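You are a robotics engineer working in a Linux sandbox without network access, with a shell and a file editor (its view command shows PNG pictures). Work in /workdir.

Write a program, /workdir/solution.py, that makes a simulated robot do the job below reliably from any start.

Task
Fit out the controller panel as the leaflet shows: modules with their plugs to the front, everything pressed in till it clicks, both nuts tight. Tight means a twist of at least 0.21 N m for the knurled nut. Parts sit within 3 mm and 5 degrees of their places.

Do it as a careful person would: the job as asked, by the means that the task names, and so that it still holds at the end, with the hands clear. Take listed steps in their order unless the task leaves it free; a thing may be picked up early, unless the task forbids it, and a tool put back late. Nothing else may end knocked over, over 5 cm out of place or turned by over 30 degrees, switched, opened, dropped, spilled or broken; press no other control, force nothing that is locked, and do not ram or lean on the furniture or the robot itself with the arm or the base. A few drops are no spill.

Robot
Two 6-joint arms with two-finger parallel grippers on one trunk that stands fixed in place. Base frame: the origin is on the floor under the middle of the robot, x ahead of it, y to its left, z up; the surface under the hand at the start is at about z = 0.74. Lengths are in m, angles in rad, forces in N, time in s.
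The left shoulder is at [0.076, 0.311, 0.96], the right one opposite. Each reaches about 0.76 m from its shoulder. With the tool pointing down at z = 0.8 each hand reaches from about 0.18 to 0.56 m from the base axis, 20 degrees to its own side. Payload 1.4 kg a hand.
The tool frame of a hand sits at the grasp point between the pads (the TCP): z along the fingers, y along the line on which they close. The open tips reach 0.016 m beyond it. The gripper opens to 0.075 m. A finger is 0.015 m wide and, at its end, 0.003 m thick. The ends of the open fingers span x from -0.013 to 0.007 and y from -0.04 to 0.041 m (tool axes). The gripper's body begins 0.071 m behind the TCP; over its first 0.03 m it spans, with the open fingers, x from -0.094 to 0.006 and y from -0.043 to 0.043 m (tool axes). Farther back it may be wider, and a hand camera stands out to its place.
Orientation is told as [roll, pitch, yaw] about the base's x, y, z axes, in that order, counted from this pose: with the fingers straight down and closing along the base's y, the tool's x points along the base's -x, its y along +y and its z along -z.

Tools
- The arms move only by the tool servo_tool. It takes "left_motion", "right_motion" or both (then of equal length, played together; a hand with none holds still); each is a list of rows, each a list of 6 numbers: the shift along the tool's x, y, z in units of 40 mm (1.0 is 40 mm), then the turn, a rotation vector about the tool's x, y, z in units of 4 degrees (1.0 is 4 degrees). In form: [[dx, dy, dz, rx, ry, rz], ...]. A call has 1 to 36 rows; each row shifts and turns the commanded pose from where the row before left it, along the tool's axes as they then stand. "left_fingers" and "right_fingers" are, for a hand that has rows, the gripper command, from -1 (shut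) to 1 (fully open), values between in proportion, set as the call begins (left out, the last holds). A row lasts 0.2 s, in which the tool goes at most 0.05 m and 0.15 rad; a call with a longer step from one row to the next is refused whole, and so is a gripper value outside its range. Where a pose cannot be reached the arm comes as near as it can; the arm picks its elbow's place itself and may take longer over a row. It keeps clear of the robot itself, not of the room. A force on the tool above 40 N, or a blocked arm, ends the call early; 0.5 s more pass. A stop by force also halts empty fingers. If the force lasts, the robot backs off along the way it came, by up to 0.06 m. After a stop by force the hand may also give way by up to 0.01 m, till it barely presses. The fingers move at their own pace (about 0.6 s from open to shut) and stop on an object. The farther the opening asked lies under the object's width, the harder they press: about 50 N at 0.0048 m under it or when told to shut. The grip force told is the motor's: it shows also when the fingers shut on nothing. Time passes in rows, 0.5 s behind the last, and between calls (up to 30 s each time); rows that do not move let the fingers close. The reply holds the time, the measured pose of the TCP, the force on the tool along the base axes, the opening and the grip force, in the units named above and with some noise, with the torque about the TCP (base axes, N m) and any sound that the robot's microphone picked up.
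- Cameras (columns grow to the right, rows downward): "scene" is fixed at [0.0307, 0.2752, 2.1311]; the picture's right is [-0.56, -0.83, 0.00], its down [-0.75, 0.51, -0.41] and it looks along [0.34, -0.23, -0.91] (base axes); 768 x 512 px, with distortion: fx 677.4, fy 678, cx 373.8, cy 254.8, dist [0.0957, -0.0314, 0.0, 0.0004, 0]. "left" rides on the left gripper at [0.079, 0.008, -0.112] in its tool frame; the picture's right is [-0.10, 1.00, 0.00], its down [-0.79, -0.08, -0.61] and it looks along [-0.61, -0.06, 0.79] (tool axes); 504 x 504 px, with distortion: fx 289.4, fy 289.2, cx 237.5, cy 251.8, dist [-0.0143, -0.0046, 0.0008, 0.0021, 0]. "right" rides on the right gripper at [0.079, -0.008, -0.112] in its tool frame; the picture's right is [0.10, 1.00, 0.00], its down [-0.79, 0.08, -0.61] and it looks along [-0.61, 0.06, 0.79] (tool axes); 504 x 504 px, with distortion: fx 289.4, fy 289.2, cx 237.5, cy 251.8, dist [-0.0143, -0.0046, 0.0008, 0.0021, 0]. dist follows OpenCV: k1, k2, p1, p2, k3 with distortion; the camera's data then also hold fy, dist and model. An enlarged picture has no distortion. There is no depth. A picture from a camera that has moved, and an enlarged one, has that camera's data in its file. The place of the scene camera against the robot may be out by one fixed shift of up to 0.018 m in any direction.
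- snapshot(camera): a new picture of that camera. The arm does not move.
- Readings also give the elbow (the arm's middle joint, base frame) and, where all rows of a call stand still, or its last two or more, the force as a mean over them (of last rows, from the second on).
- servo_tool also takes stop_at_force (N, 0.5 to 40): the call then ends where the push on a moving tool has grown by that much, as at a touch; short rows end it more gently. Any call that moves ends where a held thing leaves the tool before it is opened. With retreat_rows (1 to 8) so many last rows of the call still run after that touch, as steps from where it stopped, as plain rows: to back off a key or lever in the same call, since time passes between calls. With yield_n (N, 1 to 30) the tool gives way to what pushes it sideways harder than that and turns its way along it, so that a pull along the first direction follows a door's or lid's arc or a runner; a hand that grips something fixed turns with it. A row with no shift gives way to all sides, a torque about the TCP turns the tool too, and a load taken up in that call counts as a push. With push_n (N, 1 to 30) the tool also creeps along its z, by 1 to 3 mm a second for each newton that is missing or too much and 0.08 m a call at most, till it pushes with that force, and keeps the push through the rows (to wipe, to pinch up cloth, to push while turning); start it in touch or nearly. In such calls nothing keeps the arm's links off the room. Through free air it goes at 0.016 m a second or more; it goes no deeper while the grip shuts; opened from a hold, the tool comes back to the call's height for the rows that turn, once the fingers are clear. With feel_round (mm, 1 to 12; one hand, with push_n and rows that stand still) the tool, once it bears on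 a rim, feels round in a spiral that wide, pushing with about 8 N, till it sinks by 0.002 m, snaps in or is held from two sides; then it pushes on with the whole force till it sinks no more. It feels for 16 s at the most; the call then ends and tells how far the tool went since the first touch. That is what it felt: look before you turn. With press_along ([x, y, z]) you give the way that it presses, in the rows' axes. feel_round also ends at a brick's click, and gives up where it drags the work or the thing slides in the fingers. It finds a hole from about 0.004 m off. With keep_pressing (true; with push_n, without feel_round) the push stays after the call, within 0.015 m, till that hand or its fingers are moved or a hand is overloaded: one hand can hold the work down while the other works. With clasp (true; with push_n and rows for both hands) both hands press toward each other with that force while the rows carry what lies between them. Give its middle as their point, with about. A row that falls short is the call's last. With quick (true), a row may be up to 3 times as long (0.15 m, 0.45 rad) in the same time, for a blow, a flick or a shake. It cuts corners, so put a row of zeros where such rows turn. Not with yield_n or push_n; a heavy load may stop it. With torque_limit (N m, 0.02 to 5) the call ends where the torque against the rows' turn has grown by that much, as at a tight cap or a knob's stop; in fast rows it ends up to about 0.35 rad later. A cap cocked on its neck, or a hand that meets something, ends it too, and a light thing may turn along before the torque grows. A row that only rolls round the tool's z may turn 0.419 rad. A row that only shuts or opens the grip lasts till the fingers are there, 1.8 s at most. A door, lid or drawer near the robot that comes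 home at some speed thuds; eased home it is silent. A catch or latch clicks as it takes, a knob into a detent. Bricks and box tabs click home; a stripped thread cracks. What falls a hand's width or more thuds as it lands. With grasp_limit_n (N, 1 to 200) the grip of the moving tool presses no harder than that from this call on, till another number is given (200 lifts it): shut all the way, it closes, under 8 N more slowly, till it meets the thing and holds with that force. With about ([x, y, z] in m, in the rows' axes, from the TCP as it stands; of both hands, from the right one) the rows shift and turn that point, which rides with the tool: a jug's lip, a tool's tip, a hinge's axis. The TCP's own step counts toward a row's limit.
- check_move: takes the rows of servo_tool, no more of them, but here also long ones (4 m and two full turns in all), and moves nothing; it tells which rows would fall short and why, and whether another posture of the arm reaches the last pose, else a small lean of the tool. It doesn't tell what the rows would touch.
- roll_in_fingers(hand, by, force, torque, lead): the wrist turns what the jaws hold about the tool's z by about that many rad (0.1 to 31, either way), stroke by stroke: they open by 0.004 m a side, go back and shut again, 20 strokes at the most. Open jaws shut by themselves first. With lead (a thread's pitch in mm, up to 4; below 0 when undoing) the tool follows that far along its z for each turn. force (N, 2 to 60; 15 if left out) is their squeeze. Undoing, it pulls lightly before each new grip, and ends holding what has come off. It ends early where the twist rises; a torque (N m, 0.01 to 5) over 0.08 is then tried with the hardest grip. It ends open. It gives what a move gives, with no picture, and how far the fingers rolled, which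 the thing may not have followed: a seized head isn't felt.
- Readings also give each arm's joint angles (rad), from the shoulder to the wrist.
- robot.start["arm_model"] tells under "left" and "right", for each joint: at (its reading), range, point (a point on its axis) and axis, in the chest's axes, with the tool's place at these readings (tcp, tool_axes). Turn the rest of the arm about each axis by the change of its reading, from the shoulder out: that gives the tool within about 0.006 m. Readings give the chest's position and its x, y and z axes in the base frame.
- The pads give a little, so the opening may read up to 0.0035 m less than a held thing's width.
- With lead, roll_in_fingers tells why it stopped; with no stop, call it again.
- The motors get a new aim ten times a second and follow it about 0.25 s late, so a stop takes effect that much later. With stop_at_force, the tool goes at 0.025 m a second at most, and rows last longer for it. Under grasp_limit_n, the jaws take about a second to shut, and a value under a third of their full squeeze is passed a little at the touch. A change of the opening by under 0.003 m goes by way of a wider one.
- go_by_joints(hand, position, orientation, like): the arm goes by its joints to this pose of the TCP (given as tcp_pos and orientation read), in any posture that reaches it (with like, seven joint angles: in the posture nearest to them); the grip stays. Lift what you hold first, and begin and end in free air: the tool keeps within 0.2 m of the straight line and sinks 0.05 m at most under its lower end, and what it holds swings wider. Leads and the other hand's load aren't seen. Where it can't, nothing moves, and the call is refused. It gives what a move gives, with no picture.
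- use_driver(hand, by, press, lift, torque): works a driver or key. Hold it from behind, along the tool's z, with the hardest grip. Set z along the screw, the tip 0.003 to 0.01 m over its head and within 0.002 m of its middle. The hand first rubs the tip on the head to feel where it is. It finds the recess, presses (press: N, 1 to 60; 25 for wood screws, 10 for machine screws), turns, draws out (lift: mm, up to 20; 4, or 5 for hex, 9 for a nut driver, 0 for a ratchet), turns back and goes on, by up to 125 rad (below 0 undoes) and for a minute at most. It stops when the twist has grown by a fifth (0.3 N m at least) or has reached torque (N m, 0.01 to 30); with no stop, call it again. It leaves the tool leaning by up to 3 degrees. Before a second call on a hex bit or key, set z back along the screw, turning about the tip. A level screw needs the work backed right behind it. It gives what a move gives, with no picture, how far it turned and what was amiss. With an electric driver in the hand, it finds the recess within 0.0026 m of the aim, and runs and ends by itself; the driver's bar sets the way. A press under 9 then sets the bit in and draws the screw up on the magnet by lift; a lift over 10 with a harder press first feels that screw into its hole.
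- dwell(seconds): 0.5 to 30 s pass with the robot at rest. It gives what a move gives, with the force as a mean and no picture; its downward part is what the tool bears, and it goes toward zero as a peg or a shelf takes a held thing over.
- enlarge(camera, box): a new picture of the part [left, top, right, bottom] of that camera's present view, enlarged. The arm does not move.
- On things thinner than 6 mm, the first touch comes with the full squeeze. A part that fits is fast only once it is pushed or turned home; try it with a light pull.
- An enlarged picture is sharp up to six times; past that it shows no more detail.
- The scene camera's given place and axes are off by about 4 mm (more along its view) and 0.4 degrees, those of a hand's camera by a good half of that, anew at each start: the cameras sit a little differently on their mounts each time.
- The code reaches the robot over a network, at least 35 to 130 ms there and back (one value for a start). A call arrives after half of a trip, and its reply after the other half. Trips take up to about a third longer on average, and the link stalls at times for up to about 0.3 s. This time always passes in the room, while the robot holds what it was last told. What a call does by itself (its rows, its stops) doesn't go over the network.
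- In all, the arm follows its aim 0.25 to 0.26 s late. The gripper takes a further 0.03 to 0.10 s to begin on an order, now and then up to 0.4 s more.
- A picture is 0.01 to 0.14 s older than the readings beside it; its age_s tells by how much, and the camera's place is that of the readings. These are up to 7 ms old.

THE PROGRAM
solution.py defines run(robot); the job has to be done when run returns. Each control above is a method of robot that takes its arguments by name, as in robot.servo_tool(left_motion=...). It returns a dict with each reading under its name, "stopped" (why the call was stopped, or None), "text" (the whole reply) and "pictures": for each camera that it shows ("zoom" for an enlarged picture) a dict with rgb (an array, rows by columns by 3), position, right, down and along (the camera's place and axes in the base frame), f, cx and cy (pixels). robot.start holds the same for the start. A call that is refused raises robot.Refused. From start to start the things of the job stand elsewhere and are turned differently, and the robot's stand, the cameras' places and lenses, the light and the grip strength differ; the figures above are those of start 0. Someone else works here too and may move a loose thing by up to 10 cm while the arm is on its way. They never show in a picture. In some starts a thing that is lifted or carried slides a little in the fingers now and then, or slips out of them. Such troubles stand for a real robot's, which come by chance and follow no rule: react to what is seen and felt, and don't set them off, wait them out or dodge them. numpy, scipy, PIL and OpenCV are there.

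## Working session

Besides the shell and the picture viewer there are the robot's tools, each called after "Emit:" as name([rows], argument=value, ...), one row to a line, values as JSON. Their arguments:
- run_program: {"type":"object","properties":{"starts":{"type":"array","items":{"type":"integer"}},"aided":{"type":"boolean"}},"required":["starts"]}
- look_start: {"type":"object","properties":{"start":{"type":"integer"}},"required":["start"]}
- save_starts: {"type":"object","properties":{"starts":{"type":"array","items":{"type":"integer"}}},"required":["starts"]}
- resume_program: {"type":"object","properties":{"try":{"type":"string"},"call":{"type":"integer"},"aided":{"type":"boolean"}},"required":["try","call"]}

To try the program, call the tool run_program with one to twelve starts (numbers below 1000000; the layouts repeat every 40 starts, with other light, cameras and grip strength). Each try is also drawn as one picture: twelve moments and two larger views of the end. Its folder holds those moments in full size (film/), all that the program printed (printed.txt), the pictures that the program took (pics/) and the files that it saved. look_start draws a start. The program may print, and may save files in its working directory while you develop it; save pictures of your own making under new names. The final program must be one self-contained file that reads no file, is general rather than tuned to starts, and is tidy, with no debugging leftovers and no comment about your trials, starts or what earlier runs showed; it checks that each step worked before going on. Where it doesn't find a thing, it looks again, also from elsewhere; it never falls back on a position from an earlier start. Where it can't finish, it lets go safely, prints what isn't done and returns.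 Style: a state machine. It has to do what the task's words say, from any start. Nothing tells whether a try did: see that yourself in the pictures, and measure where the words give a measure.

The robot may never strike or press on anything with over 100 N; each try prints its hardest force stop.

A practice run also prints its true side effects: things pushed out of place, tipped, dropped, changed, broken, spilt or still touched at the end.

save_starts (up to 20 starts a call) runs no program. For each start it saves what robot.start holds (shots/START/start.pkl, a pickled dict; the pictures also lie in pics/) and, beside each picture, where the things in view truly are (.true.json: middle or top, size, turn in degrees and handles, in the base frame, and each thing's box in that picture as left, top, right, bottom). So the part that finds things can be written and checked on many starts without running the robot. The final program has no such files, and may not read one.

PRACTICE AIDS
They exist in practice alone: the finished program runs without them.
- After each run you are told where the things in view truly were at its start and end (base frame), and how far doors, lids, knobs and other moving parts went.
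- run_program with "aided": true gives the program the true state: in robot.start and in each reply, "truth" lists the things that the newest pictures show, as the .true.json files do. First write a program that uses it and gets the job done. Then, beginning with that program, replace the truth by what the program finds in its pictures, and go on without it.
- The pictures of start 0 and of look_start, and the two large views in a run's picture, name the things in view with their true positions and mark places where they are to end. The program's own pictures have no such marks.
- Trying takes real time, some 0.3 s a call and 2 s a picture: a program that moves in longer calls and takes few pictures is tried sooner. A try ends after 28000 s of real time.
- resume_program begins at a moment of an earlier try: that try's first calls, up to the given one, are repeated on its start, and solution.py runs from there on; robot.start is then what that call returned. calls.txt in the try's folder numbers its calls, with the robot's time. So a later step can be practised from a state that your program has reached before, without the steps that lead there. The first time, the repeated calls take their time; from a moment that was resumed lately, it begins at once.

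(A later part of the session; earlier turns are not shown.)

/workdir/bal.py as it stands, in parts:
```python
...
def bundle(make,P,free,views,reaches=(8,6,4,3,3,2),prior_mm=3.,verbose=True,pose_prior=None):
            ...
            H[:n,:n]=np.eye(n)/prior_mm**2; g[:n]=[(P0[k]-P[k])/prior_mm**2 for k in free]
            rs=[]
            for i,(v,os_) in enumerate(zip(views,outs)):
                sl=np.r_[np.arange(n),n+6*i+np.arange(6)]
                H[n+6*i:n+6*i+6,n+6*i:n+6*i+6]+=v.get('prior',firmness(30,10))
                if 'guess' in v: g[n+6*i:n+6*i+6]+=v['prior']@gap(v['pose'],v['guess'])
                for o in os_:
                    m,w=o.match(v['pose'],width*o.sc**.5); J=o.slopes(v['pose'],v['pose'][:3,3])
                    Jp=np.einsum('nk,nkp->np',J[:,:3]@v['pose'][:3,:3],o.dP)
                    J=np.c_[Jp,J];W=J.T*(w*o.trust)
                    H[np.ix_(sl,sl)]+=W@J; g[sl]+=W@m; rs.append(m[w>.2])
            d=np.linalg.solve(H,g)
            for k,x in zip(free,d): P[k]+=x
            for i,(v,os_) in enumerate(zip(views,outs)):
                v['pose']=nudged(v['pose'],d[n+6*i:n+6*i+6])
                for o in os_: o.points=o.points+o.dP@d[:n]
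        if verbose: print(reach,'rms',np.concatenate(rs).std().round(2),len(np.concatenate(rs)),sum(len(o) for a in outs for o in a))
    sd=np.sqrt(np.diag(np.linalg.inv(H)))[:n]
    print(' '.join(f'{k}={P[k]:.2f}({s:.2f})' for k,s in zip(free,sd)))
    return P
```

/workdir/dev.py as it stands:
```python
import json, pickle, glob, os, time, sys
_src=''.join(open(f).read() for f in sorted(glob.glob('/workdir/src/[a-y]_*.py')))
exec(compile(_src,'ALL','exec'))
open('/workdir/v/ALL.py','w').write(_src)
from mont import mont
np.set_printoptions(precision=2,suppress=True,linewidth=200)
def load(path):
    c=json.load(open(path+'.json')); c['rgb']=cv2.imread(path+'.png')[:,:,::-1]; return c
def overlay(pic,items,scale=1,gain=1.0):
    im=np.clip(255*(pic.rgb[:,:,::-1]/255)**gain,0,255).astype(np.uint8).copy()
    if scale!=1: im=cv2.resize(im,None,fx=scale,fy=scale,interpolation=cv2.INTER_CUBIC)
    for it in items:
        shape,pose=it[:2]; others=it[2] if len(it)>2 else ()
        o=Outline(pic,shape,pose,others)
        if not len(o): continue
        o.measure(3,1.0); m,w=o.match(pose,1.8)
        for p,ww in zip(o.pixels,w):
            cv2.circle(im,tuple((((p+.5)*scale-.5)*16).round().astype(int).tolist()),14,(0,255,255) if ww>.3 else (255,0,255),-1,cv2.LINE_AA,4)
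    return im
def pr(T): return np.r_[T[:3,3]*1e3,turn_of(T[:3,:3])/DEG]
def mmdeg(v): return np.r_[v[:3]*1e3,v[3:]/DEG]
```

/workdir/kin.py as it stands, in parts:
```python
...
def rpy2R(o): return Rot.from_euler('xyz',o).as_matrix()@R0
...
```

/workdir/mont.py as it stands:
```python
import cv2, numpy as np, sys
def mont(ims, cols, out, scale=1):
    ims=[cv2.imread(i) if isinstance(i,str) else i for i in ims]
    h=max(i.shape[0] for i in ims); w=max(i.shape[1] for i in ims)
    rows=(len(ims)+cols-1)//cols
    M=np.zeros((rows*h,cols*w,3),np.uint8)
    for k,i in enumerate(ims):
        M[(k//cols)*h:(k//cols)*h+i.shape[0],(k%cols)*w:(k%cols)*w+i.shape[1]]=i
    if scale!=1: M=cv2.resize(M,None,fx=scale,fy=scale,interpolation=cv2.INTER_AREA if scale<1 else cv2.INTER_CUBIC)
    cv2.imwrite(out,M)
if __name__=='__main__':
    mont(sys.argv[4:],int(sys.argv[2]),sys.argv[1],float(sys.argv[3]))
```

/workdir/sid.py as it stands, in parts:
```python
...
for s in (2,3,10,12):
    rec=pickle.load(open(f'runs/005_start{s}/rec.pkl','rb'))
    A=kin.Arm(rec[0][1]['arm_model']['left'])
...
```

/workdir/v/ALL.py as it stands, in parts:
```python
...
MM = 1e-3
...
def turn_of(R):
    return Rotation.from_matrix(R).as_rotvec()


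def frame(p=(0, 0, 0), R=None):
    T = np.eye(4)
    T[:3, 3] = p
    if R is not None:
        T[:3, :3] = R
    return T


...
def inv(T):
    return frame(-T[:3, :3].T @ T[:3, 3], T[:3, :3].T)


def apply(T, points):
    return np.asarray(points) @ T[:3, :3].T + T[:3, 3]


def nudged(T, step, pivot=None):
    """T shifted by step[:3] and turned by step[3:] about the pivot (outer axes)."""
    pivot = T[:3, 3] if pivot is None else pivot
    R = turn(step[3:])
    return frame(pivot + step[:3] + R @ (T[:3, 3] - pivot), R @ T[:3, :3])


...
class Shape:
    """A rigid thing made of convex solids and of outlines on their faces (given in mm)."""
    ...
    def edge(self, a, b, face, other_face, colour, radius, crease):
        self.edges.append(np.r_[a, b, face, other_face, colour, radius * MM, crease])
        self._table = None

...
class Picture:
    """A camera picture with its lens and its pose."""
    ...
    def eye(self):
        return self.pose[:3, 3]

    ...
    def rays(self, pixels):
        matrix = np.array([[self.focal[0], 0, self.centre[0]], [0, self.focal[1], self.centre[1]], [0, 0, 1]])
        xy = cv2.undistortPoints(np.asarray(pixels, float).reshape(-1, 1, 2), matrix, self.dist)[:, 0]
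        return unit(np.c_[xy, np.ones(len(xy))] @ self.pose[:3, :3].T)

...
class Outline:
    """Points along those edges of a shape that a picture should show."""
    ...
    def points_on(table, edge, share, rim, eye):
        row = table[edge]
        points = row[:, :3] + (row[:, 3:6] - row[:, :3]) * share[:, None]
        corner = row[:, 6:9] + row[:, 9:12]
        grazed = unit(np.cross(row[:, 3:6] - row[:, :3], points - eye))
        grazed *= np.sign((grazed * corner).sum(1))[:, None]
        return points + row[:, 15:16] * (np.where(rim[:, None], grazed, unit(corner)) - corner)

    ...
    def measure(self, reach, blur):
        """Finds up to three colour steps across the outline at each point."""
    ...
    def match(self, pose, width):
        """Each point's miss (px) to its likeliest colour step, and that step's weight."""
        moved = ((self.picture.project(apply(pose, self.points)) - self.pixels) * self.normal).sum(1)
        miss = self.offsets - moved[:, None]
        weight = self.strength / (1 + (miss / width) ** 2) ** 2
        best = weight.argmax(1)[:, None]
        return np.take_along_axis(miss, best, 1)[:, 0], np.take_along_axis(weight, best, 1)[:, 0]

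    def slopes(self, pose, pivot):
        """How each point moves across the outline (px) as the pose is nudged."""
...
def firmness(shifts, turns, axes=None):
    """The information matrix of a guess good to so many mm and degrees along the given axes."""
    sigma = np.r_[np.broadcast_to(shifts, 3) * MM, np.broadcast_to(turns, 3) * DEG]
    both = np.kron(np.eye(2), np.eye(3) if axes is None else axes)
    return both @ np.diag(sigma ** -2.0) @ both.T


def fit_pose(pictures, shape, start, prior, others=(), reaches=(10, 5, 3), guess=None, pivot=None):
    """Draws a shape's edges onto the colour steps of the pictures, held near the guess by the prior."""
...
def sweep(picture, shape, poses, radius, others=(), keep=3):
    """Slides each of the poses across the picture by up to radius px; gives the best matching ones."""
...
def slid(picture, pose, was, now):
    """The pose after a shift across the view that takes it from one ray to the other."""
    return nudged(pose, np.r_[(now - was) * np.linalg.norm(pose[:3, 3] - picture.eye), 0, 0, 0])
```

View /workdir/v/a.png

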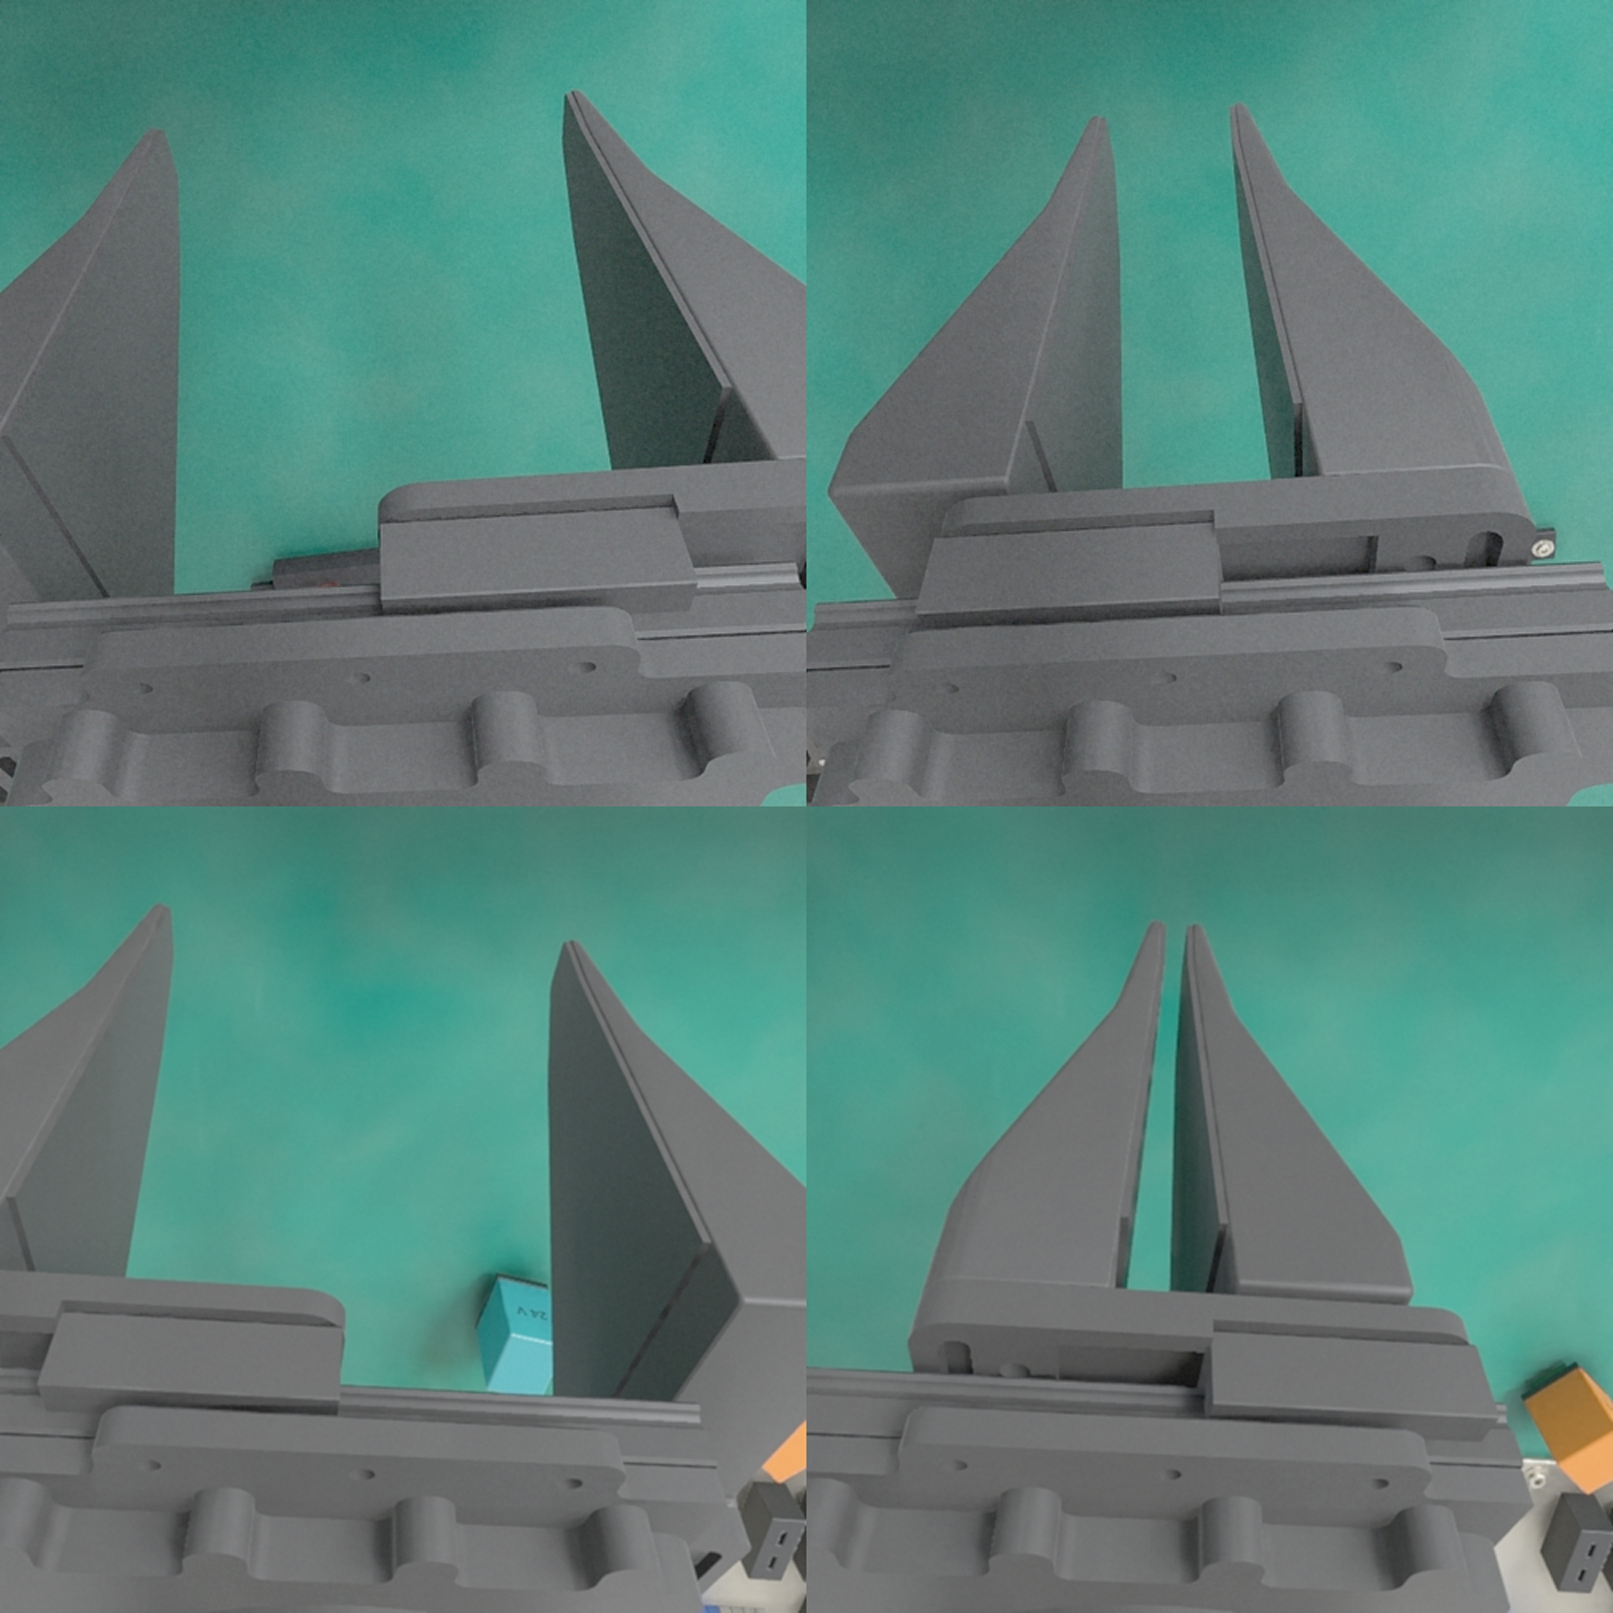

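```bash
cd /workdir; cat > fing0.py <<'EOF'
from dev import *
import kin
V=[]
rec=pickle.load(open(f'runs/005_start3/rec.pkl','rb'))
for e in rec:
    if e[0]=='move': r=e[4]
    if e[0]=='zoom':
        h=e[1];p=Picture(e[2]);T=frame(r[h+'_tcp_pos'],kin.rpy2R(r[h+'_orientation']))
        p.pose=inv(T)@p.pose; V.append((p,r[h+'_opening']))
V=[V[0],V[2],V[4],V[7]]
O={'tip':[(0,1,573,92),(0,-1,157,129),(1,1,1238,104),(1,-1,1099,117),(2,-1,161,905),(2,1,571,941),(3,-1,1156,922),(3,1,1194,925)],
'knee':[(0,1,657,176),(0,-1,83,217),(1,1,1287,186),(1,-1,1047,207),(2,-1,80,990),(2,1,641,1028),(3,-1,1115,1005),(3,1,1237,1014)],
'pad':[(0,1,725,386),(0,-1,5,437),(1,1,1298,404),(1,-1,1030,422),(2,-1,12,1197),(2,1,707,1243),(3,1,1222,1223)],
'knee2':[(1,-1,850,437),(3,1,1399,1237)],
'bk':[(0,1,563,150),(0,-1,178,176),(2,1,551,985)]}
for n,L in O.items():
    H=np.zeros((3,3));g=np.zeros(3);Z=[]
    for t,k,u,v in L:
        p,op=V[t];px=np.array([u-806.4*(t%2),v-806.4*(t//2)])/1.6
        d=p.rays([px])[0]*[1,k,1];o=p.eye*[1,k,1]-[0,op/2,0]
        M=np.eye(3)-np.outer(d,d);H+=M;g+=M@o;Z.append((M,o))
    X=np.linalg.solve(H,g);print(n,X*1e3,[round(np.linalg.norm(M@(X-o))*1e3,1) for M,o in Z])
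for t,k,u,v in [(0,1,611,470),(0,-1,174,595),(2,1,553,1397),(2,-1,125,1275),(0,-1,178,176),(0,1,563,150),(0,-1,163,130),(0,1,565,96),(0,-1,179,300)]:
    p,op=V[t];px=np.array([u-806.4*(t%2),v-806.4*(t//2)])/1.6
    d=p.rays([px])[0]*[1,k,1];o=p.eye*[1,k,1]-[0,op/2,0]
    print((o-d*o[1]/d[1])*1e3)
EOF
python3 fing0.py; python3 mont.py v/a.png 2 1 runs/004_start0/pics/018_zoom.png runs/004_start0/pics/032_zoom.png
```

```text
tip [ 8.26  1.21 12.77] [np.float64(2.1), np.float64(2.0), np.float64(1.8), np.float64(2.1), np.float64(0.8), np.float64(1.8), np.float64(1.9), np.float64(1.2)]
knee [  8.54   7.34 -14.51] [np.float64(1.0), np.float64(1.7), np.float64(2.0), np.float64(2.0), np.float64(1.3), np.float64(2.1), np.float64(1.6), np.float64(0.9)]
pad [ 10.9    2.25 -57.5 ] [np.float64(1.4), np.float64(1.8), np.float64(0.5), np.float64(2.6), np.float64(0.1), np.float64(2.2), np.float64(0.5)]
knee2 [ 31.9   12.06 -74.31] [np.float64(0.2), np.float64(0.2)]
bk [10.68 -7.05 -7.51] [np.float64(0.5), np.float64(1.5), np.float64(1.7)]
[-42.41   0.   -31.27]
[-42.37   0.   -49.94]
[-51.99   0.   -44.29]
[-34.24   0.   -36.53]
[1.21 0.   7.67]
[-9.03  0.   21.43]
[11.6   0.    7.19]
[ 2.73  0.   22.78]
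[-13.86   0.   -10.23]
```

View /workdir/v/a.png

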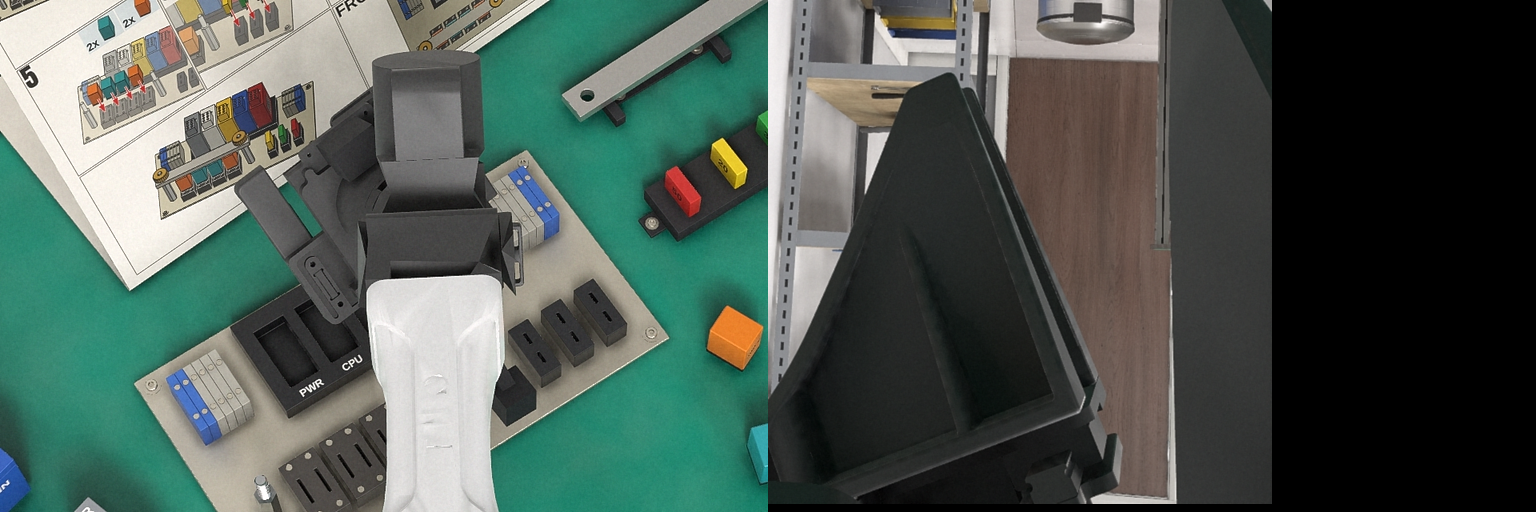

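```bash
cd /workdir; cat > fing1.py <<'EOF'
from dev import *
import kin
from scipy.optimize import least_squares
DARK=(50,50,52)
P=dict(xf=7,zt=16,yt=2.8,yk=7.,zk=-13,y2=26,z2=-55,xk=7,x2=7,xb0=-4,zb0=16,xb1=-8,zb1=7,xb2=-42,zb2=-42)
def fingers(P,op):
    g=type('o',(),P);s=Shape();X=np.array([1.,0,0])
    for k in (1,-1):
        line=np.array([(g.xb2,0,g.zb2),(g.xb1,0,g.zb1),(g.xb0,0,g.zb0),(g.xf,0,g.zt),(g.xf,g.yt,g.zt),(g.xk,g.yk,g.zk),(g.x2,g.y2,g.z2)],float)
        line[:,1]=k*(line[:,1]+op*500);line*=MM
        for i,(a,b) in enumerate(zip(line,line[1:])):
            n=np.array([0,-k,0.]) if i<3 else X
            if k<0:a,b=b,a
            s.edge(b,a,n,n,DARK,0,True)
    return s
V=[]
for s in (2,3,10,12):
    rec=pickle.load(open(f'runs/005_start{s}/rec.pkl','rb'))
    cur={}
    for e in rec:
        if e[0]=='move': r=e[4]
        if e[0]=='zoom' and r[e[1]+'_opening']>.02:
            h=e[1];p=Picture(e[2]);T=frame(r[h+'_tcp_pos'],kin.rpy2R(r[h+'_orientation']))
            cur.setdefault(h,[]).append([p,r[h+'_opening'],inv(T)@p.pose])
    for h,L in cur.items():
        M=L[0][2].copy();M[:3,3]=np.mean([l[2][:3,3] for l in L],0)
        for l in L:l[0].pose=M
        V.append(dict(L=L,pose=np.eye(4)))
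for v in V:
    p,op,_=v['L'][0];S=fingers(P,op)
    c=sweep(p,S,[np.eye(4)],20)
    f=fit_pose([p],S,slid(p,frame([0,0,0]),*c[0][2:]) if 0 else nudged(np.eye(4),np.r_[(c[0][3]-c[0][2])*.13,0,0,0]),firmness(3,.25),guess=np.eye(4),pivot=p.eye)
    v['pose']=f.pose;print(round(c[0][0],2),round(f.score,2),pr(f.pose))
free=[k for k in P if k not in('xf','zt')];n=len(free);P0=dict(P)
for reach in (10,8,6,4,3,3,2,2):
    N=n+6*len(V);H=np.zeros((N,N));g=np.zeros(N);H[:n,:n]=np.eye(n)/3**2;g[:n]=[(P0[k]-P[k])/9 for k in free];rs=[]
    for i,v in enumerate(V):
        sl=np.r_[np.arange(n),n+6*i+np.arange(6)];eye=v['L'][0][0].eye;c=apply(v['pose'],eye);Pr=firmness(2,.2)
        H[np.ix_(sl[n:],sl[n:])]+=Pr;g[sl[n:]]+=Pr@np.r_[eye-c,-turn_of(v['pose'][:3,:3])]
        for p,op,_ in v['L']:
            S=fingers(P,op);o=Outline(p,S,v['pose']);o.measure(reach,1.)
            dP=np.stack([(Outline.points_on(fingers({**P,k:P[k]+.05},op).table,o.edge,o.share,o.rim,eye)-o.points)/.05 for k in free],2)
            m,w=o.match(v['pose'],max(1,reach*.5));J=o.slopes(v['pose'],c)
            J=np.c_[np.einsum('nk,nkp->np',J[:,:3],dP),J];W=J.T*w;H[np.ix_(sl,sl)]+=W@J;g[sl]+=W@m;rs.append(m[w>.2])
    d=np.linalg.solve(H,g)
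    for k,x in zip(free,d):P[k]+=x
    for i,v in enumerate(V): v['pose']=nudged(v['pose'],d[n+6*i:][:6],apply(v['pose'],v['L'][0][0].eye))
print(np.concatenate(rs).std(),' '.join(f'{k}={P[k]:.2f}({s:.2f})' for k,s in zip(free,np.sqrt(np.diag(np.linalg.inv(H))))))
for v in V: print(pr(v['pose']))
mont([overlay(l[0],[(fingers(P,l[1]),v['pose'])],gain=.6)[:400] for v in (V[2],V[3],V[7]) for l in v['L']],3,'v/a.png')
EOF
python3 fing1.py
```

```text
0.43 0.83 [-3.24  0.98  6.92 -0.04  0.16 -0.01]
0.66 0.85 [-2.96  0.83  2.53 -0.11  0.14  0.07]
0.7 0.8 [ 1.01 -1.87  2.77  0.01  0.23  0.02]
0.63 0.85 [-1.35 -1.25  3.95 -0.08  0.17  0.08]
0.42 0.56 [-3.22 -2.64 -1.39  0.13 -0.11 -0.04]
0.55 0.85 [-2.44 -2.73  4.7  -0.12  0.16  0.13]
0.68 0.79 [ 1.75 -2.02  4.15 -0.16  0.23  0.14]
0.52 0.87 [-3.37 -1.83  4.38 -0.15  0.15  0.13]
0.2848787388929571 yt=2.84(0.07) yk=7.52(0.08) zk=-11.34(0.33) y2=25.67(1.15) z2=-55.01(2.72) xk=7.21(0.19) x2=7.21(0.25) xb0=-3.75(0.37) zb0=15.78(0.40) xb1=-14.94(0.66) zb1=3.73(0.96) xb2=-41.59(1.55) zb2=-40.08(2.48)
[-2.62  0.77  2.72  0.    0.13 -0.17]
[-2.46  0.95 -1.82 -0.17 -0.2   0.11]
[ 1.68 -2.15 -2.16  0.2  -0.12 -0.27]
[-0.81 -1.17 -0.33 -0.03  0.05  0.06]
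[-2.25 -2.74 -4.85  0.39 -0.04 -0.26]
[-1.96 -2.73  0.65 -0.21 -0.02 -0.01]
[ 2.5  -2.2  -0.68 -0.05  0.1   0.02]
[-2.86 -1.7   0.15 -0.1  -0.14  0.19]
```

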